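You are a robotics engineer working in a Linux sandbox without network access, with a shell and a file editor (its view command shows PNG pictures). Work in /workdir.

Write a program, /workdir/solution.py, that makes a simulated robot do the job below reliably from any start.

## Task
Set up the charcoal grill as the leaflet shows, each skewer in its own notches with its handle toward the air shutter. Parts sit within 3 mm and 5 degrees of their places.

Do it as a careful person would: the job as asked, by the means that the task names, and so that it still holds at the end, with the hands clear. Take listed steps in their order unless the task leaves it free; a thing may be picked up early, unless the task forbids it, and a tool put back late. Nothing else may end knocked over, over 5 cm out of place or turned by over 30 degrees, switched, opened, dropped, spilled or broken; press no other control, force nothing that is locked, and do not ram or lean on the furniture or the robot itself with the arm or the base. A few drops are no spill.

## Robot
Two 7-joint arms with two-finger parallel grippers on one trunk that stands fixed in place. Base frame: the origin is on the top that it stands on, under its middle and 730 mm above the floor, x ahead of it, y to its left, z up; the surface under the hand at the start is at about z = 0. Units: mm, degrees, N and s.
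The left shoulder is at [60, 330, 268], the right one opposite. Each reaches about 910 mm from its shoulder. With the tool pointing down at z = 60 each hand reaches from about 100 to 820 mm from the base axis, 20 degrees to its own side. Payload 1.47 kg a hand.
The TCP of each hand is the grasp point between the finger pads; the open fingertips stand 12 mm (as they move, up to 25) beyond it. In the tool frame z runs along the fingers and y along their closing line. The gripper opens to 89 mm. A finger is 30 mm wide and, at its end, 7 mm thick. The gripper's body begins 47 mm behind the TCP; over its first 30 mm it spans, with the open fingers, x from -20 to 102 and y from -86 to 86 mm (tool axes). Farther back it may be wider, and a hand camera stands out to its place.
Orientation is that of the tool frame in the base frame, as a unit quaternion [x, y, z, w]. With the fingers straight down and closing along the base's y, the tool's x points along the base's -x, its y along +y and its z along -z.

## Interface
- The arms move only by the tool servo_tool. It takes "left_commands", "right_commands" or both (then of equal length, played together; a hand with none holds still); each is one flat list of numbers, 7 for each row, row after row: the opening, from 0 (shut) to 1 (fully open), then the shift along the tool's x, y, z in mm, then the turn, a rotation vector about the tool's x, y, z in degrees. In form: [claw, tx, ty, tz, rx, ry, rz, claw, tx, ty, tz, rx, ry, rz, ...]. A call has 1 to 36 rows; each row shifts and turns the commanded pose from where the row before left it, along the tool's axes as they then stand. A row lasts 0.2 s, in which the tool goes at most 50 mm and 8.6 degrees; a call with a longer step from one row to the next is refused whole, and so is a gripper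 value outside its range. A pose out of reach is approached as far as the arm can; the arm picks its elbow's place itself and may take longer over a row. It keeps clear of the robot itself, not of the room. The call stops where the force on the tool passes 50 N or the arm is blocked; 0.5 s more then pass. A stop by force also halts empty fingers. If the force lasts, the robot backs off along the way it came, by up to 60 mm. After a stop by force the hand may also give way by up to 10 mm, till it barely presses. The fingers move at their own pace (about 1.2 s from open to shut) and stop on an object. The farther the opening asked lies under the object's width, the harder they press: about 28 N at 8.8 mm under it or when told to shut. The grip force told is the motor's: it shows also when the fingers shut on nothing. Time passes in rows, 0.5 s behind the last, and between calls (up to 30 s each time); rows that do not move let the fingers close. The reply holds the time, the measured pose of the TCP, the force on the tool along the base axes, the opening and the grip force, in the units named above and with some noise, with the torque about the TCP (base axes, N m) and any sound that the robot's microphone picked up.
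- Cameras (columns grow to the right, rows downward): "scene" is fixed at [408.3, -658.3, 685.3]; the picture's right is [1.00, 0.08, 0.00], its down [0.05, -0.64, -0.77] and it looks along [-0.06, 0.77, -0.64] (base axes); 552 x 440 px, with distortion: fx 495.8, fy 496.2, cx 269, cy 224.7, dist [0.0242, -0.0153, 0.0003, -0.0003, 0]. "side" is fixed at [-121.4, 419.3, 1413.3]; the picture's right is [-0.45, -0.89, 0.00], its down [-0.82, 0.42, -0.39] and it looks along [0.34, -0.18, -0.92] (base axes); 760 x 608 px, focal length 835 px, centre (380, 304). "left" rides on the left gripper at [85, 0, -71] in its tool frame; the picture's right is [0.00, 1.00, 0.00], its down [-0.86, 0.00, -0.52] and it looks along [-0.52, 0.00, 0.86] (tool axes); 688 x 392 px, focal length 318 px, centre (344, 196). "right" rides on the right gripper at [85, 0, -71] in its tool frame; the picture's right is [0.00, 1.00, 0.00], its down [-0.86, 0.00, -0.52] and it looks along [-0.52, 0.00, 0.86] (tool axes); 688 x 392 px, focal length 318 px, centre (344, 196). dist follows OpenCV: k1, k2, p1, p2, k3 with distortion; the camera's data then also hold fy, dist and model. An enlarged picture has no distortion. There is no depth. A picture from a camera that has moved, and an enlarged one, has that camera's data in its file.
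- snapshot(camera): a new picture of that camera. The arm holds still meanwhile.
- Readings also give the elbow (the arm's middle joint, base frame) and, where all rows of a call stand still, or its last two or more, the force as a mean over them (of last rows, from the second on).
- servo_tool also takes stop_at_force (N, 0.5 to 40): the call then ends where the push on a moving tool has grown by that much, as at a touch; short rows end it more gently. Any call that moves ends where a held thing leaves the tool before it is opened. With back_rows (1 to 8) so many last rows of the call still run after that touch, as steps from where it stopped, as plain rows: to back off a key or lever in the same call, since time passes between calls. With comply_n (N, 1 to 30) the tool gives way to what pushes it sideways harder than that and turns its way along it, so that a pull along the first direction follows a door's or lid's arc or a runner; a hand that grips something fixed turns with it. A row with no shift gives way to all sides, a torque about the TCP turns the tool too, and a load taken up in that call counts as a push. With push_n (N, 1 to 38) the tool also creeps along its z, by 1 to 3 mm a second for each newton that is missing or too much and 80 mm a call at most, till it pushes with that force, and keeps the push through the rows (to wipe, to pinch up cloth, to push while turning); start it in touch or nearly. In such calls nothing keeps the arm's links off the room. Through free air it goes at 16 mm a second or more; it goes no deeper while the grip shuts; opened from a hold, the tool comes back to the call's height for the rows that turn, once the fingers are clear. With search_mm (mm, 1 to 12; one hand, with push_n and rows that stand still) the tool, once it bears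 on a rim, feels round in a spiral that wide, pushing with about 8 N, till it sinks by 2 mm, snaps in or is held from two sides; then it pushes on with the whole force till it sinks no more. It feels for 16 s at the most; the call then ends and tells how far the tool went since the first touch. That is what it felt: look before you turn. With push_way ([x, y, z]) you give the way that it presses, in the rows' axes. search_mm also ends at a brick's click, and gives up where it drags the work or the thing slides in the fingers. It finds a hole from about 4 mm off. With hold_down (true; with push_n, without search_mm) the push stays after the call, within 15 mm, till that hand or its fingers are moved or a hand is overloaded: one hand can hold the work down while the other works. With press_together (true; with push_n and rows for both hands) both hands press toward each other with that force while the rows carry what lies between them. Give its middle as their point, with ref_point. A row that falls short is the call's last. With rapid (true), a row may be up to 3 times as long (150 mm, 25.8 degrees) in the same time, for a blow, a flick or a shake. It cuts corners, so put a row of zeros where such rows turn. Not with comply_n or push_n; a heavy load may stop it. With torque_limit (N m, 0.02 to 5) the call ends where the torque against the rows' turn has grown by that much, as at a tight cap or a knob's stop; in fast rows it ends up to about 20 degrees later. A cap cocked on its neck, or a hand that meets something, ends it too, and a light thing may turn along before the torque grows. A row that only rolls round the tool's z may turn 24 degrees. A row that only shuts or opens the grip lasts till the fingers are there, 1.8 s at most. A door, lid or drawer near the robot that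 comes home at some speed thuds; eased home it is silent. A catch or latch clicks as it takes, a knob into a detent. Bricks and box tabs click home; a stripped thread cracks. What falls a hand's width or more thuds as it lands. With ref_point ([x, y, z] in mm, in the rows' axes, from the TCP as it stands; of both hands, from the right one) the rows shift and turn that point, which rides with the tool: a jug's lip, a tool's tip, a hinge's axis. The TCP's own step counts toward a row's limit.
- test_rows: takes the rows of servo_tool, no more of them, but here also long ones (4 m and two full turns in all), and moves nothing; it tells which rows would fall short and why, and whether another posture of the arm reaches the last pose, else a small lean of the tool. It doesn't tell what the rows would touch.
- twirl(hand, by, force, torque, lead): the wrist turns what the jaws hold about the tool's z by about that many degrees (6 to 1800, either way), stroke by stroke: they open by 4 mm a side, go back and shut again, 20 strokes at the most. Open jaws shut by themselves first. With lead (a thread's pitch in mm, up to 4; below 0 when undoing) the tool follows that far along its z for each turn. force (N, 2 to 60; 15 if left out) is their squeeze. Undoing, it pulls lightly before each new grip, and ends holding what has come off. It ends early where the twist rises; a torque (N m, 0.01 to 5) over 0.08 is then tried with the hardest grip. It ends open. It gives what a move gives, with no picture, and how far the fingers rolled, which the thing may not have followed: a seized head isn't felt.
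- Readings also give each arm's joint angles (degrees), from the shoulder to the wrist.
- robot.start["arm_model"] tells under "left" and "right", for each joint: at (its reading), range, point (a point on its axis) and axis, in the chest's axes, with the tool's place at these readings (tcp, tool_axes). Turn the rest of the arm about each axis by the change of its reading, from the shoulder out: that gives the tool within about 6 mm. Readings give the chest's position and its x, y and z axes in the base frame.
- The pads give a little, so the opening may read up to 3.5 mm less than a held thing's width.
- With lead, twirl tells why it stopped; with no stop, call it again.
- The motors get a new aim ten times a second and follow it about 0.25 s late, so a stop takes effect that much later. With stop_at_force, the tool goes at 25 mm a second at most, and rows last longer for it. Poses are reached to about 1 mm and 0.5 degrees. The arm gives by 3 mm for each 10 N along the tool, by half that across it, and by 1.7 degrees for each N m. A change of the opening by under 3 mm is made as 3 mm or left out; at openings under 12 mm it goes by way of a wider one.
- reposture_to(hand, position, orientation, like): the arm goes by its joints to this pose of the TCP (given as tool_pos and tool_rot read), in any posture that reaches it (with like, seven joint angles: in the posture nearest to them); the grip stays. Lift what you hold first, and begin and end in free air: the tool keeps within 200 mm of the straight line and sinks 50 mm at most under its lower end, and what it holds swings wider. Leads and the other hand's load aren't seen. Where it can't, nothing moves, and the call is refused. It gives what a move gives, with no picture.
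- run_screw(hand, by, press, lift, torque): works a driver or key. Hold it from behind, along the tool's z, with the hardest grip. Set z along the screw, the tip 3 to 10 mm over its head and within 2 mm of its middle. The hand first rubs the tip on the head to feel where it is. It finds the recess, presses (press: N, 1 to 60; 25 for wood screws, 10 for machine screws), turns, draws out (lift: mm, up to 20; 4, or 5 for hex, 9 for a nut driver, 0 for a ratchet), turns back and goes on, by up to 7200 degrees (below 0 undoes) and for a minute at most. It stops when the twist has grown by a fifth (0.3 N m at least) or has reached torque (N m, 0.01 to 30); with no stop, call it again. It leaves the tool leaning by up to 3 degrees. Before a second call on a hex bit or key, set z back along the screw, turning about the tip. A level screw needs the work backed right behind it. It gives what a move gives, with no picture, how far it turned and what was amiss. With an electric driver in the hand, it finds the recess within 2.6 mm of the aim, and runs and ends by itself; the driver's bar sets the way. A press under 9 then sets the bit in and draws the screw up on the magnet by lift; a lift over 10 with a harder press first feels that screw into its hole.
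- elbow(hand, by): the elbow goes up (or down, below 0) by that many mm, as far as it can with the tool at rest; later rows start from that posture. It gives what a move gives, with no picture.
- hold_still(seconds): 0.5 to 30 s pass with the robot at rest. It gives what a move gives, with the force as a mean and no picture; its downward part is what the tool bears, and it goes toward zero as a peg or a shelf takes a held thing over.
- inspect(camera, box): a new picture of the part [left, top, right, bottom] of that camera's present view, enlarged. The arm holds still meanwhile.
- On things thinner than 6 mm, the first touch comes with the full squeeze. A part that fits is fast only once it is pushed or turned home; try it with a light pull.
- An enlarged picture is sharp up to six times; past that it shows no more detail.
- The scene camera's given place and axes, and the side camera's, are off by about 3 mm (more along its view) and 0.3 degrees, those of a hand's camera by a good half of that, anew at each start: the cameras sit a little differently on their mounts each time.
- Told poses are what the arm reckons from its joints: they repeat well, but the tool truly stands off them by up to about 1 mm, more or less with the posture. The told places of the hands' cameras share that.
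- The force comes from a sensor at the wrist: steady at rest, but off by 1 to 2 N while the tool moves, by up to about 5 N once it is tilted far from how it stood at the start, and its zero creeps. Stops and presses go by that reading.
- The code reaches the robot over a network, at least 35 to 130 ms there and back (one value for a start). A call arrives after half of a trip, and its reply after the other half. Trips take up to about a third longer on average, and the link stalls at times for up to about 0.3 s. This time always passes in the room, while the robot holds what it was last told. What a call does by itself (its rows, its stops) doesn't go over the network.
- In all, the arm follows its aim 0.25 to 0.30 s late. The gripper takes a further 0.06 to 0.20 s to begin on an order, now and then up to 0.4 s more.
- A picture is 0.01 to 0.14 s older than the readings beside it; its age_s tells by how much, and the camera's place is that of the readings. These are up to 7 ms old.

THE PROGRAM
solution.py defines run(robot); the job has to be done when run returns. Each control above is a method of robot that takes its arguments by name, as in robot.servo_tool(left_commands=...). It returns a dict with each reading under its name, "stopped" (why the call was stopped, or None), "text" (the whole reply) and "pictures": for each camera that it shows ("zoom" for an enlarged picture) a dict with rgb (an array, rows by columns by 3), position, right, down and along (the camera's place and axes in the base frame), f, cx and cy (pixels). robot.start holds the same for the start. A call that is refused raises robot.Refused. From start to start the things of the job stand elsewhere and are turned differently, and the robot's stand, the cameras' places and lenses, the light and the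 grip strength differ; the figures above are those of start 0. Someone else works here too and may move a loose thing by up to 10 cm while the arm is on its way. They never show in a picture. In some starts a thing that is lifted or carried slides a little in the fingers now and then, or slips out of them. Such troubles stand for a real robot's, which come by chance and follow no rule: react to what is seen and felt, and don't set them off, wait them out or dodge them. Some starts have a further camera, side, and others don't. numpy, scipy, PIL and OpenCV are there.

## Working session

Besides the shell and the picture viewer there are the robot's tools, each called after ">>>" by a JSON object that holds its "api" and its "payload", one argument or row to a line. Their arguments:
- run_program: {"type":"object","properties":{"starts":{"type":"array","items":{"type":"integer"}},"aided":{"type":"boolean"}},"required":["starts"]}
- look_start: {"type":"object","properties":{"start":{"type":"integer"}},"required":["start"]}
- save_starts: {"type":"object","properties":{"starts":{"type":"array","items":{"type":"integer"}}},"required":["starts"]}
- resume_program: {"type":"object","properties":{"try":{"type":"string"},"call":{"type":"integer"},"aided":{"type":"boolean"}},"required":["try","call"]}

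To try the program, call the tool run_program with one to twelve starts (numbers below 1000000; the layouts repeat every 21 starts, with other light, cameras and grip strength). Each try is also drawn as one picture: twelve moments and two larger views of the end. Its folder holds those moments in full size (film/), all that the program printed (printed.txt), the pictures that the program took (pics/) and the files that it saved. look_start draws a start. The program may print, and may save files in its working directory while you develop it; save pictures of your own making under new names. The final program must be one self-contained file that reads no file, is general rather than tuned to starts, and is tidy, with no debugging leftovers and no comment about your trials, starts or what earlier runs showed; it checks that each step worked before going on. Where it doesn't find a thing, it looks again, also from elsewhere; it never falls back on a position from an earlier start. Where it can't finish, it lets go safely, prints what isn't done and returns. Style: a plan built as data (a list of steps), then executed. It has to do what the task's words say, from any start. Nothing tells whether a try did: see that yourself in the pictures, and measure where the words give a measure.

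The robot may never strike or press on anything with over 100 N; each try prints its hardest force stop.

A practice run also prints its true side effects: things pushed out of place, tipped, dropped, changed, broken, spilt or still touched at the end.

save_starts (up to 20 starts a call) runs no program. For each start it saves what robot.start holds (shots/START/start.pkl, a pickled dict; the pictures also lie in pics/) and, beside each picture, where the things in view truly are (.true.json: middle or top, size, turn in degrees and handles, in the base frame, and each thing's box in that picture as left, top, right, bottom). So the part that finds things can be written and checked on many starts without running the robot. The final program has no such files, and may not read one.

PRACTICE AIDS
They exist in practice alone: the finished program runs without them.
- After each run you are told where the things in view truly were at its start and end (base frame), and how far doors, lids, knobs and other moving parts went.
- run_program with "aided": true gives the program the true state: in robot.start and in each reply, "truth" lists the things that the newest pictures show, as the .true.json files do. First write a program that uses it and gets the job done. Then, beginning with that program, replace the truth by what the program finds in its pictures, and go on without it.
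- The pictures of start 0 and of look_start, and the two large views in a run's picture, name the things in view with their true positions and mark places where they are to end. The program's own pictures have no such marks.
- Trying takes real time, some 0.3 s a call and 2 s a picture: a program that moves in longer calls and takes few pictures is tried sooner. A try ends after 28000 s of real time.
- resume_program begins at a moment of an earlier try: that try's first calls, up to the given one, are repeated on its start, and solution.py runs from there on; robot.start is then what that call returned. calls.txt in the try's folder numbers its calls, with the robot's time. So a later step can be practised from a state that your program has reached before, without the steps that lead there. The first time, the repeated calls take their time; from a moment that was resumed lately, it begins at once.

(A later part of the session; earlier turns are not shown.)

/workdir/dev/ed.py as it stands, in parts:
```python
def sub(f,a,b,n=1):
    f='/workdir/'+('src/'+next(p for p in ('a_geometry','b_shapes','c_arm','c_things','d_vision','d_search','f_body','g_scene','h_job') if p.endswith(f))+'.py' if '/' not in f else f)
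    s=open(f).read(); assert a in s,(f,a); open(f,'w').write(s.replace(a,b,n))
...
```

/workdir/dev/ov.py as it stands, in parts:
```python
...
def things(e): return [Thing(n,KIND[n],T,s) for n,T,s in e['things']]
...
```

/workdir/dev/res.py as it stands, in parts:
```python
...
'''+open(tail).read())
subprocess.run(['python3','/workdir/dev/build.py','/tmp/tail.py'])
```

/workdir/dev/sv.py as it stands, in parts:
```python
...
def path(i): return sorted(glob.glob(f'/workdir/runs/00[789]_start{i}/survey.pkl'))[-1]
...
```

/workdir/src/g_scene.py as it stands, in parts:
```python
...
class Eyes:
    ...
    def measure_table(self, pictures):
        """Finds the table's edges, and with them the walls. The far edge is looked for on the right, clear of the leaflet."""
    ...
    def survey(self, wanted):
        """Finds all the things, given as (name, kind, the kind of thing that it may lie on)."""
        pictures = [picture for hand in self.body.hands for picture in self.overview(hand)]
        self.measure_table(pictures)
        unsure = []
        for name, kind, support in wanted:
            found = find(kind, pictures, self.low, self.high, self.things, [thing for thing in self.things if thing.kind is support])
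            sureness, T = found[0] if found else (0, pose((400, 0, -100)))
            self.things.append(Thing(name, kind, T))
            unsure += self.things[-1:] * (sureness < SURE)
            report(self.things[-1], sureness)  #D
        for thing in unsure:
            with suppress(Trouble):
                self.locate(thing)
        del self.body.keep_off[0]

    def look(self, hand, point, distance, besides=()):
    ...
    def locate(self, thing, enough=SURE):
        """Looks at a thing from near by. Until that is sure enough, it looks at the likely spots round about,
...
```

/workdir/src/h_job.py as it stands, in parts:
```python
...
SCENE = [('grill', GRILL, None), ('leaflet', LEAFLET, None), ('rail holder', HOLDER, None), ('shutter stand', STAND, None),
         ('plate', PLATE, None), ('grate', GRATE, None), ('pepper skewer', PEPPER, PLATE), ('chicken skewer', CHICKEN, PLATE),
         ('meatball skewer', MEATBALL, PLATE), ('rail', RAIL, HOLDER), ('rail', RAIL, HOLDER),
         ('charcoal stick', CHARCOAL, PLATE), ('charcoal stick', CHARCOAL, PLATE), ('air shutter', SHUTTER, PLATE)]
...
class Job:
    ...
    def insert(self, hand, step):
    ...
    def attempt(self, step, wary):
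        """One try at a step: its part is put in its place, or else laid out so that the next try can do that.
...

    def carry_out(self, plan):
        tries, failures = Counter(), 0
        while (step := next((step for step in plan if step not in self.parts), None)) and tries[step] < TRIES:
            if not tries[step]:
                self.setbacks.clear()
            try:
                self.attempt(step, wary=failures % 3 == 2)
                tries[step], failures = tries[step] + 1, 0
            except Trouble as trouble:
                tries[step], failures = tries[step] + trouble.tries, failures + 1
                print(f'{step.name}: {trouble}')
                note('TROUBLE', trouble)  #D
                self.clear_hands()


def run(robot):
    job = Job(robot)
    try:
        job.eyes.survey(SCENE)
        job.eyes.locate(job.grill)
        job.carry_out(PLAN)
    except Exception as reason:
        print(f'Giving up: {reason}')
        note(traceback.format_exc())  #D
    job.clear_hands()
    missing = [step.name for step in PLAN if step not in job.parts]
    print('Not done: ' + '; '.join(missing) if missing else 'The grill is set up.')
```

```bash
cd /workdir; cat src/d_search.py; cat dev/hooks.py
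```

```text
# ---------------------------------------------------------------- searching

SURE = 0.14         # a fit with less sureness than this is not trusted
FAINT = 0.07        # with less than this, a thing is not where it was expected
NEAREST_WALL = 660  # until the wall behind the table has been seen, it is taken to be this near


def ranked(options):
    """Options that begin with their score, the best first."""
    return sorted(options, key=lambda option: -option[0])


class Chart:
    """What some pictures show of a region besides the known things, as maps from above at any height."""

    CELL, WAYS = 4, 12

    def __init__(self, pictures, low, high, known=()):
        self.pictures, self.known, self.low = pictures, known, np.array(low, float)
        xs, ys = (np.arange(a, b, self.CELL) for a, b in zip(low, high))
        self.grid = np.stack(np.meshgrid(xs, ys, [0.0], indexing='ij'), -1)[:, :, 0]
        self.seen, self.maps = {}, {}

    def weights(self, z):
        """How much each picture counts in each cell at this height."""
        if z not in self.seen:
            coarse = self.grid[1::3, 1::3] + z * Z
            screens = solids(thing for thing in self.known if thing.kind.tall)
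            self.seen[z] = [p.sees(coarse.reshape(-1, 3), screens).reshape(coarse.shape[:2]) for p in self.pictures]
        seen = np.array([cv2.resize(np.float32(s), self.grid.shape[1::-1]) for s in self.seen[z]])
        return zip(self.pictures, seen / (seen.sum(0) + 0.4))

    @cached_property
    def strange_edges(self):
        """For each picture, the edge pixels that belong to none of the known things."""
        strange = {}
        for picture in self.pictures:
            free = picture.without(self.known).novelty.T[tuple(picture.edge_pixels[0].T)] > 0.4
            strange[picture] = [values[free] for values in picture.edge_pixels]
        return strange

    def edges(self, z):
        """For each direction, the map of the edges that run that way."""
        if z not in self.maps:
            total = 0
            for picture, weight in self.weights(z):
                pixels, tangents, strengths = self.strange_edges[picture]
                points = picture.on_level(pixels, z)
                ways = picture.on_level(pixels + tangents, z) - points
                ways = np.rint(np.arctan2(ways[:, 1], ways[:, 0]) / np.pi * self.WAYS).astype(int) % self.WAYS
                cells = np.rint((points - self.low) / self.CELL).astype(int)
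                inside = (cells >= 0).all(1) & (cells < weight.shape).all(1)
                layer = np.zeros((*weight.shape, self.WAYS), np.float32)
                np.maximum.at(layer, (*cells[inside].T, ways[inside]), strengths[inside])
                layer = np.maximum(layer, 0.7 * np.maximum(np.roll(layer, 1, 2), np.roll(layer, -1, 2)))
                total = total + weight[..., None] * np.maximum(layer, 0.7 * cv2.dilate(layer, None))
            self.maps[z] = np.moveaxis(total - 0.5 * cv2.blur(total, (9, 9)), 2, 0).copy()
        return self.maps[z]

    def colour(self, z, index):
        """The map of a colour of the palette."""
        if (z, index) not in self.maps:
            self.maps[z, index] = sum(weight * picture.shows(self.grid + z * Z, index) for picture, weight in self.weights(z))
        return self.maps[z, index]

    def way(self, heading):
        return round(heading / 180 * self.WAYS) % self.WAYS

    def total(self, marks, yaw):
        """With a thing's origin in each cell and at this yaw, the mean of the maps under its marks."""
        rows, columns = self.grid.shape[:2]
        total, turn = np.zeros((rows, columns), np.float32), pose(z=yaw)[:2, :2] / self.CELL
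        for point, way, colour in marks:
            i, j = np.rint(turn @ point[:2]).astype(int)
            z = 6 * round(point[2] / 6)
            if abs(i) < rows and abs(j) < columns:
                layer = self.colour(z, colour) if way is None else self.edges(z)[self.way(way + yaw)]
                total[max(-i, 0):rows + min(-i, 0), max(-j, 0):columns + min(-j, 0)] += (
                    layer[max(i, 0):rows + min(i, 0), max(j, 0):columns + min(j, 0)])
        return total / max(len(marks), 1)

    def gaps(self, z, obstacles):
        """How far each cell at this height is from the obstacles."""
        coarse = self.grid[1::3, 1::3] + z * Z
        gaps = clearance(obstacles, coarse.reshape(-1, 1, 3), enough=100.0).reshape(coarse.shape[:2])
        return cv2.resize(gaps, self.grid.shape[1::-1])

    def scores(self, marks, yaw):
        """With a thing's origin in each cell and at this yaw, how well its edges and colours show."""
        edges, faces, beside = (self.total(some, yaw) for some in marks)
        return edges * np.sqrt(cv2.dilate(np.maximum(faces - 0.5 * beside, 0), None) + 0.02)

    def ground(self, i, j, yaw):
        return pose(self.grid[i, j], z=yaw)

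    def candidates(self, kind, rest, allowed=True):
        """The best few ground poses in the allowed cells for a thing lying as rest, each with its score."""
        marks = top_view(kind.shape, rest)
        size = max(norm(point[:2]) for point, *_ in marks[0])
        period = 180 if len(kind.twins) > 1 and np.allclose(rest[:3, :3], np.eye(3)) else 360
        peaks, found = [], []
        for yaw in np.linspace(0, period, int(period * np.clip(size / 400, 1 / 6, 1 / 2.5)), endpoint=False):
            score = self.scores(marks, yaw) * allowed
            for _ in range(4):
                i, j = np.unravel_index(score.argmax(), score.shape)
                peaks.append((score[i, j], self.ground(i, j, yaw), yaw))
                score[max(i - 5, 0):i + 6, max(j - 5, 0):j + 6] = -1
        for score, T, yaw in ranked(peaks):
            if len(found) < 8 and all(norm((T - U)[:3, 3]) > 22 or 30 < (yaw - turn) % period < period - 30 for _, U, turn in found):
                found.append((score, T, yaw))
        return [(score, T) for score, T, _ in found if score > 0]


class Heap(Chart):
    """A chart for a thing that has fallen onto the known things, and lies as it would settle on them."""

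    def __init__(self, pictures, low, high, known, kind):
        super().__init__(pictures, low, high, known)
        self.margin = int(2 * kind.radius / self.CELL)
        heights = np.zeros(np.add(self.grid.shape[:2], 2 * self.margin), np.int16)
        for thing in known:
            points = apply(thing.pose, surface_points(thing.kind.shape.boxes, self.CELL))
            cells = np.rint((points[:, :2] - self.low) / self.CELL).astype(int) + self.margin
            inside = (cells >= 0).all(1) & (cells < heights.shape).all(1)
            np.maximum.at(heights, tuple(cells[inside].T), points[inside, 2].astype(np.int16))
        self.kind, self.heights, self.stacks, self.steep = kind, heights, {}, False
        self.under = self.cells = self.planes = None    # the thing's underside; where it is off the table, and its slopes and height there

    def stack(self, way, colour):
        """The maps of a colour, or of the edges that run one way, at all heights."""
        if (way, colour) not in self.stacks:
            self.stacks[way, colour] = np.array([self.colour(z, colour) if way is None else self.edges(z)[way] for z in range(0, 180, 6)])
        return self.stacks[way, colour]

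    def total(self, marks, yaw):
        total, turn = np.zeros(self.grid.shape[:2], np.float32), pose(z=yaw)[:2, :2] / self.CELL
        found, planes = np.zeros(len(self.cells[0]), np.float32), self.planes[self.cells]
        for point, way, colour in marks:
            stack = self.stack(None if way is None else self.way(way + yaw), colour)
            levels = np.rint((planes @ [*point[:2], 1] + point[2]) / 6).astype(int)
            cells = np.add(self.cells, np.rint(turn @ point[:2]).astype(int)[:, None])
            found += stack.take(np.ravel_multi_index((levels, *cells), stack.shape, 'clip'))
        total[self.cells] = found / max(len(marks), 1)
        return total

    def settled(self, below):
        """The cells in which the thing lies on something, with its slopes and height there."""
        cells = np.nonzero((below.max(0) > 5) & (below.max(0) < 150))
        below = below[(slice(None), *cells)]
        slopes = np.array(list(itertools.product(*[np.arange(-int(reach / 15), int(reach / 15) + 1) * 8 / reach
                                                   for reach in np.abs(self.under[:, :2]).max(0)])))
        lifts = np.array([(below - (self.under @ [*slope, 1]).astype(np.int16)[:, None]).max(0) for slope in slopes])
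        best = (lifts + 10 * norm(slopes, axis=1)[:, None]).argmin(0)
        return cells, np.c_[slopes[best], lifts[best, np.arange(len(best))]]

    def propped(self, below):
        """Likewise for a thing that stands on its lowest edge, against something higher."""
        feet = below[self.under[:, 2] < self.under[:, 2].min() + 6].min(0)
        cells = np.nonzero((feet < 120) & (cv2.dilate(below.max(0), np.ones((5, 5))) > feet + 12))
        return cells, np.outer(feet[cells], Z)

    def scores(self, marks, yaw):
        rows, columns = self.grid.shape[:2]
        corners = np.rint(self.under[:, :2] @ pose(z=-yaw)[:2, :2] / self.CELL).astype(int) + self.margin
        below = np.array([self.heights[i:i + rows, j:j + columns] for i, j in corners])
        self.cells, planes = self.propped(below) if self.steep else self.settled(below)
        self.planes = np.zeros((rows, columns, 3))
        self.planes[self.cells] = planes
        return super().scores(marks, yaw)

    def ground(self, i, j, yaw):
        along, across, lift = self.planes[i, j]
        return pose(self.grid[i, j] + lift * Z, math.degrees(math.atan(across)), -math.degrees(math.atan(along)), yaw)

    def likeliest(self, rests):
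        """The best few ways for the thing to lie as one of the rests, each as score, ground pose and rest."""
        options = []
        for rest in rests:
            points = apply(rest, surface_points(self.kind.shape.cores, 3))
            points = points[np.argsort(points[:, 2])] - points[:, 2].min() * Z
            spacing = math.sqrt(np.ptp(points[:, :2], axis=0).prod() / 70)
            self.under = points[np.unique(points[:, :2] // spacing, axis=0, return_index=True)[1]]
            self.steep = self.kind.tilt(rest) > 30
            options += [(score, ground, rest) for score, ground in self.candidates(self.kind, rest)]
        return ranked(options)[:8]


def top_view(shape, T):
    """What to look for from above, as (point, heading, colour): the edges, the faces, and spots just beside the shape."""
    def some(rows, count):
        return np.random.default_rng(0).permutation(np.flatnonzero(rows))[:count]

    eye = apply(inv(T), T[:3, 3] + 2000 * Z)
    points, sides, shows = shape.outline(eye)
    points, sides, ways = apply(T, points), sides @ T[:3, :3].T, shape.edges[:, 3:6] @ T[:3, :3].T
    shows &= np.abs(ways[:, 2]) < 0.6
    beside = points + 7 * sides
    outside = shows & ~hidden_by(shape.boxes, apply(inv(T), beside - 300 * Z), eye, 3)
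    colour = np.bincount(shape.face_colours).argmax()
    return ([(points[i], heading(ways[i]), None) for i in some(shows, 50)],
            [(apply(T, shape.faces[i]), None, shape.face_colours[i]) for i in some(shape.facing(eye), 25)],
            [(beside[i], None, colour) for i in some(outside, 15)])


def has_room(kind, T, others, slack=4):
    """Whether a thing can lie like that: on something, not inside anything, and not in the place of one of its kind."""
    points = apply(T, kind.shape.faces)[None]
    bearers, alike = (solids(filter(test, others)) for test in (lambda o: o.kind is not LEAFLET, lambda o: o.kind is kind))
    return (clearance([TABLE], points)[0] > -4 and clearance(solids(others), points)[0] > -slack
            and clearance([TABLE, *bearers], points)[0] < 13
            and clearance(alike, points.mean(1, keepdims=True))[0] > 5 and clearance(alike, points)[0] > -2)


def measure(shape, T, pictures, spread, others, about=None):
    """Fits a thing's shape to the pictures. Returns its pose, how sure that is and how much of it shows (both 0 to 1)."""
    T, strength, count = fit(shape, T, pictures, spread, solids(others), about)
    tint, share = colour_match(shape, T, pictures, solids(others))
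    if DEBUG: DEBUG.append((strength, count, tint, share, T))  #D
    return T, strength * count / (count + 15) * math.sqrt(tint), share


def wobble(kind, rest, fallen):
    """How far a thing that lies about as rest may be tilted about x and y, degrees."""
    loose = np.degrees(3 / np.abs(apply(rest, kind.shape.points)[:, 1::-1]).max(0))
    return np.where([fallen, fallen and not kind.round], np.maximum(loose, kind.wobble), kind.wobble)


def find(kind, pictures, low, high, others, supports=(), fallen=False):
    """The poses in a region in which a thing fits the pictures, each after its sureness; the best first.

    It lies on the table or on a support; if it has fallen, on any side and on anything, or it leans on something."""
    def possible(options):
        return [option for option in ranked(options) if has_room(kind, option[1] @ option[2], others, 8 if fallen else 4)]

    def measured(ground, rest):
        spread = np.r_[2.5, 2.5, 2.5 if kind.grasps else 0.5, wobble(kind, rest, fallen), 1.5] * (1.4 if fallen else 1)
        T, sureness, share = measure(kind.shape, ground @ rest, pictures, spread, others, ground @ pose(apply(rest, kind.shape.middle) * Z))
        return sureness * min(share / 0.6 if fallen else 1, 1), T @ inv(rest), rest

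    def refined(options):
        found = [measured(ground, rest) for score, ground, rest in options if score > 0.55 * max(option[0] for option in options)]
        for _, ground, rest in possible(found)[:2 + fallen] + ranked(found)[:2 * fallen]:
            found.append(measured(slid(kind.shape, ground @ rest, pictures, solids(others), 35) @ inv(rest), rest))
        for _, ground, rest in possible(found)[:len(kind.twins) == 1]:
            found.append(measured(ground @ HALF_TURN, rest))
        return [(sureness, ground @ rest) for sureness, ground, rest in possible(found)]

    flat = []
    for level in {0}.union(*(thing.kind.levels for thing in supports)):
        under = [thing for thing in supports if level in thing.kind.levels]
        chart = Chart(pictures, low, high, [thing for thing in others if thing not in under])
        allowed = (chart.gaps(level + 3, solids(chart.known)) > 0) & (chart.gaps(level, solids(under) or [TABLE]) < 40)
        flat += [(score, raised(ground, level), rest) for rest in kind.rests + kind.spills * fallen if allowed.any()
                 for score, ground in chart.candidates(kind, raised(rest, level), allowed)]
    if not fallen:
        return refined(possible(flat)[:8])
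    heap = Heap(pictures, low, high, others, kind)
    found = refined(possible(flat)[:8] + heap.likeliest(kind.sides))
    return found if found and found[0][0] > 1.5 * SURE else ranked(found + refined(heap.likeliest(kind.leans)))


def table_colour(pictures):
    grid = np.stack(np.meshgrid(np.arange(100, 700, 10), np.arange(-400, 520, 10), [0]), -1).reshape(-1, 3)
    return np.median(np.vstack([sample(p.colour, p.pixels(grid[p.sees(grid)])[0][None])[0]
                                for p in pictures]), 0)


def table_ends(pictures):
    """The y of the table's right and left end; it is 1.3 m long."""
    chart = Chart(pictures, (150, -1000), (700, 1100))
    ys = chart.grid[0, :, 1]
    shown = sum(weight for _, weight in chart.weights(0)).sum(0)
    covered = np.cumsum(np.clip(chart.colour(0, 0).sum(0) - 0.2 * shown - 1, -10, 10))
    lengths = ys - ys[:, None]
    gains = np.where((lengths > 0) & (lengths < 1320), covered - covered[:, None], -np.inf)
    return ys[list(np.unravel_index(gains.argmax(), gains.shape))]


def table_back(pictures, y):
    """The x at which the table ends at the wall behind it, round about this y. None if that does not show."""
    chart = Chart(pictures, (NEAREST_WALL - 30, y - 250), (900, y + 250))
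    shown = sum(weight for _, weight in chart.weights(0))
    shares = chart.colour(0, 0) / (shown + 1e-3)
    drops = ((shares[:-6] - shares[6:]) * (np.minimum(shown[:-6], shown[6:]) > 0.5)).sum(1)
    near = drops > 0.8 * drops.max()
    return chart.grid[3 + near.argmax(), 0, 0] + 4 if drops.max() > 7 else None


def camera_mount(pictures):
    """Where a camera sits on its tool, from the open fingers in its pictures."""
    start, views = pose(-CAMERA[:3, 3]), [copy.copy(picture) for picture in pictures]
    for picture in views:
        picture.tool, picture.fingers = start, picture.fingers[:0]
    return inv(fit(finger_shape(), start, views, (1.3, 1.3, 1.3, 0.15, 0.15, 0.15), about=AS_IS)[0]) @ start @ CAMERA


import pickle, time, traceback, sys
np.set_printoptions(precision=2, suppress=True, linewidth=220)
DEBUG = None
LOG = open('log.txt', 'w'); KEPT = []; STATE = dict(clock=0, truth={}, calls=0, cpu=time.process_time())
def note(*a):
    print(f"[{STATE['calls']} {STATE['clock']:.0f}s]", *[round(float(x), 2) if isinstance(x, (float, np.floating)) else x for x in a], file=LOG, flush=True)
def trace(body, control, arguments, reply):
    STATE['clock'] = reply['clock']; STATE['calls'] += 1
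    if reply['stopped'] and 'stop_at_force' not in arguments: note('STOPPED', control, reply['stopped'])
    with open('replies.txt', 'a') as f: print(STATE['calls'], control, {k: (len(v) // 7, np.round(v[:7], 2).tolist()) if 'commands' in k else v for k, v in arguments.items() if k not in ('like', 'position', 'orientation')}, reply['text'].replace('\n', ' | '), file=f)
def keep(eyes, hand, picture):
    STATE['calls'] += 1
    with open('kept.pkl', 'ab') as f:
        pickle.dump(dict(call=STATE['calls'], hand=hand.name, tool=picture.tool, opening=hand.opening, mount=hand.mount, table=hand.table_colour, joints=[h.joints for h in eyes.body.hands],
                         load=hand.load and eyes.things.index(hand.load), bounds=(eyes.low,eyes.high), walls=eyes.body.walls, things=[(t.name, t.pose, t.seated) for t in eyes.things]), f)
def landed(hand, before, goal, stopped, options):
    with open('landed.pkl', 'ab') as f: pickle.dump((STATE['calls'], hand.name, before, goal, hand.tool, stopped, options), f)
def report(thing, sureness):
    note('seen', thing.name, thing.pose[:3, 3].round(1), round(heading(thing.pose[:, 0]), 1), 'up', thing.pose[2, :3], sureness)
_run = run
def run(robot):
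    try: _run(robot)
    except Exception:
        print(traceback.format_exc()[-700:]); note(traceback.format_exc())
    note('cpu', time.process_time() - STATE['cpu'])
```

```bash
cd /workdir; cat > /tmp/e1.py <<'EOF'
import sys; sys.path.insert(0,'/workdir/dev')
from ed import *
sub('scene', """        self.measure_table(pictures)
        unsure = []
""", """        self.measure_table(pictures)
        self.things[:], unsure = [], []
""")
sub('scene', """        del self.body.keep_off[0]
""", """        self.locate(self.things[0])
        del self.body.keep_off[0]
""")
sub('scene', '''"""Finds all the things, given as (name, kind, the kind of thing that it may lie on)."""''',
 '''"""Finds all the things, given as (name, kind, the kind of thing that it may lie on), and measures the first from near by."""''')
EOF
sed -n 1,40p dev/ed.py; cat dev/sm.sh; cat dev/lg.sh
```

```text
def sub(f,a,b,n=1):
    f='/workdir/'+('src/'+next(p for p in ('a_geometry','b_shapes','c_arm','c_things','d_vision','d_search','f_body','g_scene','h_job') if p.endswith(f))+'.py' if '/' not in f else f)
    s=open(f).read(); assert a in s,(f,a); open(f,'w').write(s.replace(a,b,n))
def between(f,a,b,new):
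    f='/workdir/src/'+next(p for p in ('a_geometry','b_shapes','c_arm','c_things','d_vision','d_search','f_body','g_scene','h_job') if p.endswith(f))+'.py'
    s=open(f).read(); i=s.index(a); j=s.index(b,i+1) if b else len(s); open(f,'w').write(s[:i]+new+s[j:])
#!/bin/bash
# sm.sh RUNPREFIX : what happened after each drop or trouble
for d in /workdir/runs/$1*; do echo "== $d"; grep -E "DROP|TROUBLE|Error|PLACED|cpu" $d/log.txt | sed -E 's/ +/ /g; s/ (into|onto) (the|its) [a-z ]*//; s/ out of the fingers//' | cut -c1-${2:-110}; done
#!/bin/bash
# lg.sh RUN a b : the log between two calls, tightened
awk -v a=$2 -v b=$3 '{c=substr($1,2)+0} c>=a && c<=b' /workdir/runs/$1/log.txt | sed -E 's/ +/ /g; s/\[ /[/g; s/ \]/]/g; s/ [0-9]+s\]/]/' | grep -vE "${4:-squeeze|at grasp|from above}" | cut -c1-150
```

```bash
cd /workdir; cat src/a_geometry.py src/c_things.py
```

```text
import copy
import itertools
import math
from collections import Counter
from contextlib import suppress
from dataclasses import dataclass, replace
from functools import cached_property, lru_cache

import cv2
import numpy as np
from numpy.linalg import inv, norm
from scipy.spatial.transform import Rotation


# ---------------------------------------------------------------- geometry (mm, degrees; poses are 4 x 4)

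def unit(v):
    v = np.asarray(v, float)
    return v / np.maximum(norm(v, axis=-1, keepdims=True), 1e-9)


def pose(at=(0, 0, 0), x=0.0, y=0.0, z=0.0):
    """The pose at a point, turned about the fixed x, y and z axes in that order."""
    T = np.eye(4)
    T[:3, :3] = Rotation.from_euler('xyz', [x, y, z], degrees=True).as_matrix()
    T[:3, 3] = at
    return T


X, Y, Z = np.eye(3)
AS_IS, HALF_TURN = pose(), pose(z=180)


def frame(at, *axes):
    """The pose at a point whose axes are nearest to the three given ones."""
    u, _, vt = np.linalg.svd(np.column_stack(axes))
    T = np.eye(4)
    T[:3, :3], T[:3, 3] = u @ vt, at
    return T


def nudge(step):
    """The pose made of a shift and a rotation vector in degrees."""
    T = np.eye(4)
    T[:3, :3], T[:3, 3] = Rotation.from_rotvec(step[3:], degrees=True).as_matrix(), step[:3]
    return T


def offset(A, B):
    """The shift and rotation vector that lead from A to B, in A's axes."""
    D = inv(A) @ B
    return np.r_[D[:3, 3], Rotation.from_matrix(D[:3, :3]).as_rotvec(degrees=True)]


def raised(T, by):
    return pose((0, 0, by)) @ T


def apply(T, points):
    return np.asarray(points, float) @ np.swapaxes(T[..., :3, :3], -1, -2) + (T[:3, 3] if T.ndim == 2 else T[:, None, :3, 3])


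def heading(v):
    return math.degrees(math.atan2(v[1], v[0]))


def box(x, y, z, bevel=0.0):
    """A box from its three ranges; a single number is a range to both sides of zero."""
    ranges = np.array([(-r, r) if np.isscalar(r) else sorted(r) for r in (x, y, z)], float)
    return np.r_[ranges.mean(1), np.ptp(ranges, axis=1) / 2, bevel]


def mirrored(b, axes):
    """A box together with its mirror images along the named axes."""
    signs = itertools.product(*[(1, -1) if a in axes else (1,) for a in 'xyz'])
    return [np.r_[b[:3] * s, b[3:]] for s in signs]


def distance_to(boxes, points):
    """Signed distance from each point to the nearest of the boxes."""
    q = np.abs(points[..., None, :] - boxes[:, :3]) - boxes[:, 3:6]
    return (norm(np.maximum(q, 0), axis=-1) + np.minimum(q.max(-1), 0)).min(-1)


def hidden_by(boxes, points, eye, grow=0.0):
    """Which of the points the boxes hide from the eye."""
    ray = (eye - points)[:, None, :]
    ray = np.where(np.abs(ray) < 1e-6, 1e-6, ray)
    middle, half = (boxes[:, :3] - points[:, None, :]) / ray, (boxes[:, 3:6] + grow) / np.abs(ray)
    return (np.maximum((middle - half).max(-1), 0) < np.minimum((middle + half).min(-1), 1)).any(-1)


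def surface_points(boxes, spacing):
    points = []
    for b in boxes:
        grid = np.stack(np.meshgrid(*[np.linspace(-1, 1, int(2 * h / spacing) + 2) for h in b[3:6]]), -1).reshape(-1, 3)
        points.append(b[:3] + b[3:6] * grid[np.abs(grid).max(1) > 0.999])
    return np.vstack(points)


def clearance(obstacles, points, radii=0.0, enough=40.0):
    """For each row of points, how far they all stay from the obstacles, each a pose and its boxes."""
    radii = np.broadcast_to(radii, points.shape[:2])
    middles = points.mean(1)
    spans = (norm(points - middles[:, None], axis=-1) + radii).max(1)
    least = np.full(len(points), enough)
    for T, boxes in obstacles:
        low, high = (boxes[:, :3] - boxes[:, 3:6]).min(0), (boxes[:, :3] + boxes[:, 3:6]).max(0)
        bounds, back = np.r_[(low + high) / 2, (high - low) / 2][None], inv(T)
        rows = np.flatnonzero(distance_to(bounds, apply(back, middles)) - spans < least)
        if len(rows):
            local = apply(back, points[rows])
            gaps = distance_to(bounds, local) - radii[rows]
            near = gaps < least[rows, None]
            gaps[near] = distance_to(boxes, local[near]) - radii[rows][near]
            least[rows] = np.minimum(least[rows], gaps.min(1))
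    return least


def ball_gaps(points, radii, balls, sizes):
    """For each row of points, how far they all stay from the balls."""
    return ((norm(points[:, :, None] - balls, axis=-1) - sizes).min(2) - radii).min(1)


# ---------------------------------------------------------------- the things of the job

def front_panel(x0, x1, z0, z1):
    """The edges of a label or an opening on the grill's front wall."""
    corners = np.array([(x0, -67.8, z0), (x1, -67.8, z0), (x1, -67.8, z1), (x0, -67.8, z1)])
    return np.vstack([edge(corners[i - 1], corners[i], (-Y, out)) for i, out in enumerate((-X, -Z, X, Z))])


def grill_shape():
    walls = mirrored(box(135, (49.4, 67.5), (14, 112.2), 1.5), 'y') + mirrored(box((116.8, 135), 52, (14, 112.2), 1.5), 'x')
    ledges = mirrored(box((102.7, 119), 52, (35, 66), 1.5), 'x')
    brackets = [b for x, y in (((108, 126), (51, 55.1)), ((108, 126), (62, 66.1)), ((126, 131.5), (51, 66.1)))
                for b in mirrored(box(x, y, (112.2, 122.6), 1), 'xy')]
    guides = mirrored(box((23.8, 37.1), (-76.2, -72.5), (14, 62), 1), 'x') + mirrored(box((32.8, 37.1), (-72.5, -67.5), (14, 62), 1), 'x')
    return Shape(('clay', walls + ledges + [box(119, 52, (14, 35))]), ('umber', [box(150, (-90, 82), (3, 14), 1.5)]),
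                 ('steel', brackets + guides), ('iron', [], front_panel(-21, 21, 37.8, 59.2)),
                 ('white', [], front_panel(58, 118, 41.3, 92.3), front_panel(-118, -58, 41.3, 92.3)))


def grate_shape():
    slits = [edge(np.array([x + 2.6 * side, y0, 6]), np.array([x + 2.6 * side, y1, 6]), (Z, -side * X), spacing=15)
             for x in np.linspace(-106.8, 106.8, 20) for side in (1, -1) for y0, y1 in ((-40, -22), (-10, 10), (22, 40))
             if abs(x) > 10]
    return Shape(('iron', [box(114.8, 47.4, (0, 6), 0.8), box(7, 8, (6, 32), 1)] + mirrored(box(109, (16, 20), (6, 11), 0.8), 'y')),
                 ('iron', [], *slits))


def rail_shape():
    notch = ((6.4, 24), (2.6, 20), (2.6, 16), (-2.6, 16), (-2.6, 20), (-6.4, 24))
    corners = [(-125, 0), (125, 0), (125, 24), *((at + x, z) for at in (65, 0, -65) for x, z in notch), (-125, 24)]
    teeth = mirrored(box((5, 60), 3, (16, 24), 0.4), 'x') + mirrored(box((70, 125), 3, (16, 24), 0.4), 'x')
    return Shape(('steel', teeth + [box(125, 3, (0, 16), 0.4)], prism(corners, (-3, 3), 0.4)))


def charcoal_shape():
    turns = np.radians(np.arange(22.5, 360, 45))
    return Shape(('coal', [box(13, 42, 13, 9)], prism(14.07 * np.c_[np.cos(turns), np.sin(turns)], (-42.2, 42.2), 3)),
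                 bulk=[box(8, 40.5, 8)])


def skewer_shape(food, middles, radius, half_length, *between):
    pieces = [box(radius, (y - half_length, y + half_length), radius, min(radius, half_length) - 0.3) for y in middles]
    return Shape((food, pieces), ('bamboo', [box(1.7, (-100, 72), 1.7, 0.6)]), *between, bulk=[box(6, 40, 6)])


def leaflet_shape():
    """The leaflet's board; only its lower part is looked for."""
    foot, rise = 210 * X, 180 * Y
    edges = edge(-foot, foot, (Z, -Y)), edge(foot, foot + rise, (Z, X)), edge(-foot, rise - foot, (Z, -X))
    return Shape(('white', [box(210, (0, 180), (-3, 0))], *edges), bulk=[box(209.5, (1, 300), (-58, -0.5))])


def slotted_shape(length, height, floor, lands):
    width = lands[-1][1]
    return Shape(('wood', [box(length, y, (floor, height), 0.8) for y in lands] + [box(length, width, (0, floor), 0.8)]),
                 bulk=[box(length - 1, width - 1, (-30, 1))])


@dataclass(eq=False)
class Grasp:
    tool: np.ndarray                # the tool's pose in the thing's frame
    width: float                    # of the thing between the fingers
    cost: float
    soft: bool = False              # it must be held lightly
    successors: tuple = ()          # the grasps by which the other hand has to take it over
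    deep: bool = False              # the fingers feel their way down to the ground before they shut

    @property
    def opening(self):
        return min(self.width + 11, FULL_OPENING) if self.width else 0.0


def grasps(tips, closings, width, cost=0.0, rolls=(0,), tilts=(0, 15, -15, 30, -30), axis=0.0, **more):
    """Grasps from above with the fingertips at a point.

    They are tilted about the closing line without reaching deeper, and rolled about a level axis at the given height."""
    return [Grasp(frame((*tips[:2], axis), np.cross(Z, closing), closing, -Z) @ pose(x=roll)
                  @ pose((axis - tips[2] - 14 * math.sin(math.radians(abs(tilt)))) * Z, y=tilt) @ pose(-fingertip(width) * Z),
                  width, cost + (tilt / 25) ** 2, **more)
            for closing in closings for roll in rolls for tilt in tilts]


def when_lying(rest, holds):
    """Grasps that were laid out over a thing lying as rest, in the thing's own frame."""
    return [replace(grasp, tool=inv(rest) @ grasp.tool) for grasp in holds]


def pinches(point, turn, thickness):
    """Grasps by the faces at a point of a flat thing's rim, which is on top once the thing is turned so far about y."""
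    holds = grasps((0, 0, -12), [Y, -Y], thickness, ASIDE, tilts=(0, 25, -25)) + grasps((0, 0, -6), [Y, -Y], thickness, ASIDE + 6, tilts=(0,))
    return when_lying(pose(y=turn) @ inv(pose(point)), holds)


@dataclass(eq=False)
class Kind:
    shape: Shape
    rests: tuple = (AS_IS,)         # how it may lie on a flat surface
    twins: tuple = (AS_IS,)         # poses in which it looks and works the same
    wobble: tuple = (0.1, 0.1)      # likely tilt about x and y of that surface, degrees
    levels: tuple = ()              # heights at which other things may lie on it
    grasps: tuple = ()
    spills: tuple = ()              # how else it may lie after a fall
    round: bool = False             # it looks the same however it has rolled about y
    play: float = 2.0               # how far it is likely to turn between the fingers, degrees

    @property
    def sides(self):
        return self.rests[:1] + self.spills

    @cached_property
    def leans(self):
        """How it may stand against something, steeply tilted from its flattest side."""
        leans, side = [], self.sides[-1]
        for axis, way in itertools.product((0,) if self.round else (0, 1), (1, -1)):
            length = np.ptp(apply(side, self.shape.points)[:, 1 - axis])
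            for tilt in np.arange(38, 91 if self.round else 160, np.clip(1100 / length, 12, 20)):
                T = pose((0, 0, 0), *np.roll((way * tilt, 0), axis)) @ side
                if all(norm(T[2, :3] - (U @ twin)[2, :3]) > 0.15 for U in (*self.sides, *leans) for twin in self.twins):
                    leans.append(self.grounded(T))
        return leans

    def tilt(self, T):
        """By how many degrees a pose is off lying on the nearest side."""
        return math.degrees(math.acos(min(max(T[2, :3] @ (side @ twin)[2, :3] for side in self.sides for twin in self.twins), 1)))

    def grounded(self, T):
        """The pose, turned as T, in which the thing touches the ground and has its middle over the origin."""
        return pose(-np.r_[apply(T, self.shape.middle)[:2], apply(T, self.shape.points)[:, 2].min()]) @ T

    @property
    def tall(self):
        return np.ptp(self.shape.points, axis=0).min() > 45

    @property
    def radius(self):
        return norm(self.shape.points, axis=1).max()


@dataclass(eq=False)
class Thing:
    name: str
    kind: Kind
    pose: np.ndarray                # where it was last seen
    seated: bool = False            # it has been put into the grill
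    fallen: bool = False            # it may lie on any side, and on anything

    @property
    def middle(self):
        return apply(self.pose, self.kind.shape.middle)


def solids(things):
    """The things as obstacles and screens."""
    return [(thing.pose, thing.kind.shape.cores) for thing in things]


def skewer_kind(shape, holds):
    return Kind(shape, tuple(pose((0, 0, 13), x=tilt) for tilt in (0, 10, -10)), wobble=(3, 0.01), grasps=holds, round=True)


def stick_grasps():
    """A firm skewer is held by its bare stick: best by the handle, with the camera over the food."""
    holds = grasps((0, -82, -6), [X], 3.4) + grasps((0, -92, -6), [X], 3.4, 2)
    for y in (-85, -66, 64):
        holds += grasps((0, y, -6), [X, -X], 3.4, ASIDE) + grasps((0, y, -4), [X, -X], 3.4, ASIDE + 2, (25, -25))
    return holds


def soft_grasps():
    """Soft meat is crushed wherever the skewer is pinched hard, so two balls are held with about 1 N."""
    return [g for y in (-15, 15) for z, cost, rolls in ((-7, 0, [0]), (-6, ASIDE, [12, -12]), (-3, ASIDE + 2, [22, -22]))
            for g in grasps((0, y, z), [X, -X], 25, cost, rolls, soft=True)]


def charcoal_grasps():
    """A stick is held round its middle. Beside a wall it is taken aslant or by its ends."""
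    holds = grasps((0, 0, -5), [X, -X], 26) + grasps((0, 0, -3), [X, -X], 27, ASIDE, (15, -15, 25, -25, 38, -38))
    for x, (z, cost) in itertools.product((0, 6, -6), ((-5, 5), (2, 8))):
        holds += grasps((x, 0, z), [Y, -Y], 84, ASIDE + cost)
    return holds


def shutter_kind():
    """The shutter is held by its side edges: best from behind and so high up that its foot can enter the guides.

    One that lies on its back is taken by its knob and passed to the other hand."""
    knob_down, knob_up = pose((0, 44, 1.4), x=72.8), pose((0, -46, 1.5), x=-90)
    behind = tuple(Grasp(frame(corner, -Y, -X, -Z) @ pose(y=lean) @ pose((15.5, 0, -fingertip(64))), 64, ((lean - 44) / 7) ** 2)
                   for lean, corner in ((42, (0, -3, 68)), (50, (0, -5.5, 66)), (58, (0, -9, 65))))
    holds = [*behind, *when_lying(knob_up, grasps((0, 35, 12), [X, -X], 14, tilts=(0,), successors=behind)),
             *when_lying(knob_up, grasps((0, 35, 10), [X, -X], 14, ASIDE) + grasps((0, 35.4, 10), [Y, -Y], 18, ASIDE))]
    for y, z, cost, rolls in ((-36, 10, 0, [0]), (-15, 5, 0, [0]), (5, 3.5, 0, [0]), (22, 3, 2, [0]), (-25, 11, 3, [10, -10])):
        holds += when_lying(knob_down, grasps((0, y, z), [X, -X], 64, ASIDE + cost, rolls, axis=21))
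    for x, z, turn in ((24, 92, 0), (-24, 92, 0), (0, 0, 180), (-32, 40, 90), (32, 40, -90)):
        holds += pinches((x, 0, z), turn, 3)
    return Kind(Shape(('polished', [box(32, 1.5, (0, 92), 0.4)]), ('meat', [box(7, (-24, -1.5), (72.4, 90.4), 1.5)])),
                (knob_down,), wobble=(1, 1), grasps=holds, spills=(knob_up,), play=0.5)


def rail_kind():
    """A rail is held by its faces. One that lies flat is taken by its edges and passed to the other hand."""
    flat = pose((0, -12, 3), x=-90)
    holds = [g for x in (0, 30, -30) for g in grasps((x, 0, 12), [Y, -Y], 6, abs(x) / 20)]
    for way in (1, -1):
        successors = tuple(grasps((-45 * way, 0, 10), [way * Y], 6, tilts=(0, -15)))
        holds += when_lying(flat, grasps((42 * way, 0, 3.5), [-way * Y], 24, tilts=(0,), successors=successors, deep=True))
    for x in (0, 30, -30, 85, -85):
        holds += when_lying(flat, grasps((x, 0, 3.5), [Y, -Y], 24, ASIDE + abs(x) / 10, tilts=(0,), deep=True))
    for x, (z, turn) in itertools.product((30, -30, 100, -100), ((24, 0), (0, 180))):
        holds += pinches((x, 0, z), turn, 6)
    return Kind(rail_shape(), twins=BOTH_WAYS, wobble=(0.5, 0.2), grasps=holds, spills=(flat,))


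ASIDE = 20      # the cost of a grasp that serves only to lay a thing out in the open
BOTH_WAYS = (AS_IS, HALF_TURN)
GRILL = Kind(grill_shape())
LEAFLET = Kind(leaflet_shape(), (pose((0, 0, 5), x=60),))
HOLDER = Kind(slotted_shape(125, 17, 8, ((-45, -27.6), (-20.4, 20.4), (27.6, 45))), twins=BOTH_WAYS, levels=(8.5,))
STAND = Kind(slotted_shape(40, 40, 10, ((-35, -2.3), (2.3, 35))), twins=BOTH_WAYS)
PLATE = Kind(Shape(('white', [box(105, 70, (0, 9), 2)]), bulk=[box(102, 67, (-30, 1))]), twins=BOTH_WAYS, levels=(8.5,))
SHUTTER = shutter_kind()
GRATE = Kind(grate_shape(), twins=BOTH_WAYS, wobble=(0.5, 0.3),
             grasps=grasps((0, 0, 13), [X, -X], 14) + grasps((0, 0, 15), [Y, -Y], 16, cost=0.5))
CHARCOAL = Kind(charcoal_shape(), (pose((0, 0, 13)),), BOTH_WAYS, (1, 0.01), grasps=charcoal_grasps(), round=True)
RAIL = rail_kind()
LEEK = ('leek', mirrored(box(11, (10.5, 24.5), 7, 6.5), 'y'), np.zeros((0, 13)))
CHICKEN = skewer_kind(skewer_shape('chicken', (-35.2, 0, 35.2), 13.1, 10.6, LEEK), stick_grasps())
PEPPER = skewer_kind(skewer_shape('pepper', (-33.8, -11.3, 11.3, 33.8), 13, 11.5), stick_grasps())
MEATBALL = skewer_kind(skewer_shape('meat', (-30.2, 0, 30.2), 12.3, 14.2), soft_grasps())
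```

```bash
cd /workdir; cat > /tmp/e1.py <<'EOF'
import sys; sys.path.insert(0,'/workdir/dev')
from ed import *
sub('job', """    def carry_out(self, plan):
""", """    def get_bearings(self):
        \"\"\"Before the first part goes in, finds all the things and measures the grill from near by.\"\"\"
        if not self.things:
            self.eyes.survey(SCENE)
        if not self.parts:
            self.eyes.locate(self.grill)

    def carry_out(self, plan):
""")
sub('job', """            try:
                self.attempt(step, wary""", """            try:
                self.get_bearings()
                self.attempt(step, wary""")
sub('job', """        job.eyes.survey(SCENE)
        job.eyes.locate(job.grill)
""", "")
EOF
python3 /tmp/e1.py; python3 dev/build.py; tail -n 45 src/h_job.py
```

```text
2091 lines
        except Trouble:
            self.setbacks.update([hand, grasp])
            thing.fallen = True
            raise
        self.review(step)

    def review(self, step):
        """Makes sure of a step that has just been done, and of the earlier ones."""
        pictures = self.verify(step, fresh=True)
        for earlier in [earlier for earlier in self.parts if earlier is not step and self.astray(earlier, pictures, False)]:
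            self.verify(earlier, fresh=False)

    def get_bearings(self):
        """Before the first part goes in, finds all the things and measures the grill from near by."""
        if not self.things:
            self.eyes.survey(SCENE)
        if not self.parts:
            self.eyes.locate(self.grill)

    def carry_out(self, plan):
        tries, failures = Counter(), 0
        while (step := next((step for step in plan if step not in self.parts), None)) and tries[step] < TRIES:
            if not tries[step]:
                self.setbacks.clear()
            try:
                self.get_bearings()
                self.attempt(step, wary=failures % 3 == 2)
                tries[step], failures = tries[step] + 1, 0
            except Trouble as trouble:
                tries[step], failures = tries[step] + trouble.tries, failures + 1
                print(f'{step.name}: {trouble}')
                note('TROUBLE', trouble)  #D
                self.clear_hands()


def run(robot):
    job = Job(robot)
    try:
        job.carry_out(PLAN)
    except Exception as reason:
        print(f'Giving up: {reason}')
        note(traceback.format_exc())  #D
    job.clear_hands()
    missing = [step.name for step in PLAN if step not in job.parts]
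    print('Not done: ' + '; '.join(missing) if missing else 'The grill is set up.')
```

>>> {"api": "run_program", "payload": {
  "starts": [104,105,112,114]
}}

```text
start 104: the program ran to its end; ended at 82 s after 50 calls; force stops 0; side effects: none; picture: runs/048_start104/film.png
truly, at the start (base frame, mm): clay table grill middle [340.0, 152.0, 62.0], turned 89.0 degrees; iron fire grate middle [193.0, 498.0, 16.0], turned 98.0 degrees; air shutter middle [165.0, 203.0, 4.0], turned 168.0 degrees; notched rail middle [333.0, 448.0, 20.0], turned -88.0 degrees; charcoal stick middle [444.0, -340.0, 13.0], turned -78.0 degrees; notched rail middle [381.0, 450.0, 20.0], turned -88.0 degrees; charcoal stick middle [458.0, -195.0, 13.0], turned -98.0 degrees; chicken skewer middle [200.0, -164.0, 21.0], turned -102.0 degrees; pepper skewer middle [197.0, -320.0, 13.0], turned 28.0 degrees; meatball skewer middle [544.0, -142.0, 13.0], turned -173.0 degrees; skewer plate middle [265.0, -199.0, 5.0], turned -118.0 degrees; shutter stand middle [445.0, -85.0, 20.0], turned -90.0 degrees
truly, at the end (base frame, mm): clay table grill middle [340.0, 152.0, 62.0], turned 89.0 degrees; iron fire grate middle [193.0, 498.0, 16.0], turned 98.0 degrees; air shutter middle [165.0, 203.0, 4.0], turned 168.0 degrees; notched rail middle [333.0, 448.0, 20.0], turned -88.0 degrees; charcoal stick middle [444.0, -340.0, 13.0], turned -78.0 degrees; notched rail middle [381.0, 450.0, 20.0], turned -88.0 degrees; charcoal stick middle [458.0, -195.0, 13.0], turned -98.0 degrees; chicken skewer middle [200.0, -164.0, 21.0], turned -102.0 degrees; pepper skewer middle [197.0, -320.0, 13.0], turned 28.0 degrees; meatball skewer middle [544.0, -142.0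, 13.0], turned -173.0 degrees; rail holder middle [357.0, 449.0, 9.0], turned -88.0 degrees; skewer plate middle [265.0, -199.0, 5.0], turned -118.0 degrees; shutter stand middle [445.0, -85.0, 20.0], turned -90.0 degrees
Giving up: 'float' object is not subscriptable
Not done: air shutter into its guides; grate onto the ledges; first charcoal stick onto the grate; second charcoal stick onto the grate; back rail into its brackets; front rail into its brackets; chicken skewer into the left notches; pepper skewer into the middle notches; meatball skewer into the right notches

start 105: the program ran to its end; ended at 82 s after 50 calls; force stops 0; side effects: none; picture: runs/048_start105/film.png
truly, at the start (base frame, mm): clay table grill middle [277.0, 135.0, 62.0], turned -97.0 degrees; iron fire grate middle [267.0, 525.0, 16.0], turned 117.0 degrees; air shutter middle [613.0, -119.0, 4.0], turned -63.0 degrees; notched rail middle [402.0, 452.0, 20.0], turned -89.0 degrees; charcoal stick middle [558.0, 72.0, 13.0], turned -92.0 degrees; notched rail middle [450.0, 453.0, 20.0], turned -89.0 degrees; charcoal stick middle [467.0, -201.0, 13.0], turned -40.0 degrees; chicken skewer middle [147.0, -68.0, 16.0], turned -98.0 degrees; pepper skewer middle [224.0, -196.0, 21.0], turned 22.0 degrees; meatball skewer middle [458.0, 62.0, 13.0], turned -35.0 degrees; shutter stand middle [445.0, -85.0, 20.0], turned -90.0 degrees; skewer plate middle [249.0, -155.0, 5.0], turned -99.0 degrees; leaflet middle [623.0, 449.0, 133.0], turned -81.0 degrees; rail holder middle [426.0, 453.0, 9.0], turned -89.0 degrees
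truly, at the end (base frame, mm): clay table grill middle [277.0, 135.0, 62.0], turned -97.0 degrees; iron fire grate middle [267.0, 525.0, 16.0], turned 117.0 degrees; air shutter middle [613.0, -119.0, 4.0], turned -63.0 degrees; notched rail middle [402.0, 452.0, 20.0], turned -89.0 degrees; charcoal stick middle [558.0, 72.0, 13.0], turned -92.0 degrees; notched rail middle [450.0, 453.0, 20.0], turned -89.0 degrees; charcoal stick middle [467.0, -201.0, 13.0], turned -40.0 degrees; chicken skewer middle [147.0, -68.0, 16.0], turned -98.0 degrees; pepper skewer middle [224.0, -196.0, 21.0], turned 22.0 degrees; meatball skewer middle [458.0, 62.0, 13.0], turned -35.0 degrees; skewer plate middle [249.0, -155.0, 5.0], turned -99.0 degrees; rail holder middle [426.0, 453.0, 9.0], turned -89.0 degrees; shutter stand middle [445.0, -85.0, 20.0], turned -90.0 degrees
Giving up: 'float' object is not subscriptable
Not done: air shutter into its guides; grate onto the ledges; first charcoal stick onto the grate; second charcoal stick onto the grate; back rail into its brackets; front rail into its brackets; chicken skewer into the left notches; pepper skewer into the middle notches; meatball skewer into the right notches

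start 112: the program ran to its end; ended at 83 s after 51 calls; force stops 0; side effects: none; picture: runs/048_start112/film.png
truly, at the start (base frame, mm): clay table grill middle [244.0, 192.0, 62.0], turned -99.0 degrees; iron fire grate middle [146.0, 518.0, 16.0], turned 63.0 degrees; air shutter middle [502.0, 17.0, 4.0], turned -158.0 degrees; notched rail middle [334.0, 515.0, 20.0], turned -81.0 degrees; charcoal stick middle [449.0, -132.0, 13.0], turned 28.0 degrees; notched rail middle [382.0, 522.0, 20.0], turned -81.0 degrees; charcoal stick middle [490.0, -54.0, 13.0], turned -164.0 degrees; chicken skewer middle [229.0, -85.0, 21.0], turned -79.0 degrees; pepper skewer middle [191.0, -219.0, 21.0], turned 91.0 degrees; meatball skewer middle [465.0, 162.0, 13.0], turned -74.0 degrees; shutter stand middle [395.0, -35.0, 20.0], turned -90.0 degrees; skewer plate middle [232.0, -158.0, 5.0], turned -93.0 degrees; leaflet middle [551.0, 492.0, 133.0], turned -90.0 degrees; rail holder middle [358.0, 518.0, 9.0], turned -81.0 degrees
truly, at the end (base frame, mm): clay table grill middle [244.0, 192.0, 62.0], turned -99.0 degrees; iron fire grate middle [146.0, 518.0, 16.0], turned 63.0 degrees; air shutter middle [502.0, 17.0, 4.0], turned -158.0 degrees; notched rail middle [334.0, 515.0, 20.0], turned -81.0 degrees; charcoal stick middle [449.0, -132.0, 13.0], turned 28.0 degrees; notched rail middle [382.0, 522.0, 20.0], turned -81.0 degrees; charcoal stick middle [490.0, -54.0, 13.0], turned -164.0 degrees; chicken skewer middle [229.0, -85.0, 21.0], turned -79.0 degrees; pepper skewer middle [191.0, -219.0, 21.0], turned 91.0 degrees; meatball skewer middle [465.0, 162.0, 13.0], turned -74.0 degrees; rail holder middle [358.0,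 518.0, 9.0], turned -81.0 degrees; leaflet middle [551.0, 492.0, 133.0], turned -90.0 degrees; skewer plate middle [232.0, -158.0, 5.0], turned -93.0 degrees; shutter stand middle [395.0, -35.0, 20.0], turned -90.0 degrees
Giving up: 'float' object is not subscriptable
Not done: air shutter into its guides; grate onto the ledges; first charcoal stick onto the grate; second charcoal stick onto the grate; back rail into its brackets; front rail into its brackets; chicken skewer into the left notches; pepper skewer into the middle notches; meatball skewer into the right notches

start 114: the program ran to its end; ended at 84 s after 50 calls; force stops 0; side effects: none; picture: runs/048_start114/film.png
truly, at the start (base frame, mm): clay table grill middle [281.0, 180.0, 62.0], turned -1.0 degrees; iron fire grate middle [210.0, 492.0, 16.0], turned 92.0 degrees; air shutter middle [145.0, 26.0, 4.0], turned 44.0 degrees; notched rail middle [339.0, 423.0, 20.0], turned -79.0 degrees; charcoal stick middle [430.0, -325.0, 13.0], turned -56.0 degrees; notched rail middle [115.0, 541.0, 12.0], turned -90.0 degrees; charcoal stick middle [460.0, 45.0, 13.0], turned 29.0 degrees; chicken skewer middle [288.0, -273.0, 21.0], turned -139.0 degrees; pepper skewer middle [587.0, -39.0, 13.0], turned 78.0 degrees; meatball skewer middle [208.0, -134.0, 21.0], turned -73.0 degrees; leaflet middle [583.0, 304.0, 133.0], turned -91.0 degrees; shutter stand middle [395.0, -85.0, 20.0], turned -90.0 degrees; rail holder middle [363.0, 428.0, 9.0], turned -79.0 degrees; skewer plate middle [241.0, -194.0, 5.0], turned -73.0 degrees
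truly, at the end (base frame, mm): clay table grill middle [281.0, 180.0, 62.0], turned -1.0 degrees; iron fire grate middle [210.0, 492.0, 16.0], turned 92.0 degrees; air shutter middle [145.0, 26.0, 4.0], turned 44.0 degrees; notched rail middle [339.0, 423.0, 20.0], turned -79.0 degrees; charcoal stick middle [430.0, -325.0, 13.0], turned -56.0 degrees; notched rail middle [115.0, 541.0, 12.0], turned -90.0 degrees; charcoal stick middle [460.0, 45.0, 13.0], turned 29.0 degrees; chicken skewer middle [288.0, -273.0, 21.0], turned -139.0 degrees; pepper skewer middle [587.0, -39.0, 13.0], turned 78.0 degrees; meatball skewer middle [208.0, -134.0, 21.0], turned -73.0 degrees; shutter stand middle [395.0, -85.0, 20.0], turned -90.0 degrees; skewer plate middle [241.0, -194.0, 5.0], turned -73.0 degrees; rail holder middle [363.0, 428.0, 9.0], turned -79.0 degrees
Giving up: 'float' object is not subscriptable
Not done: air shutter into its guides; grate onto the ledges; first charcoal stick onto the grate; second charcoal stick onto the grate; back rail into its brackets; front rail into its brackets; chicken skewer into the left notches; pepper skewer into the middle notches; meatball skewer into the right notches
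```

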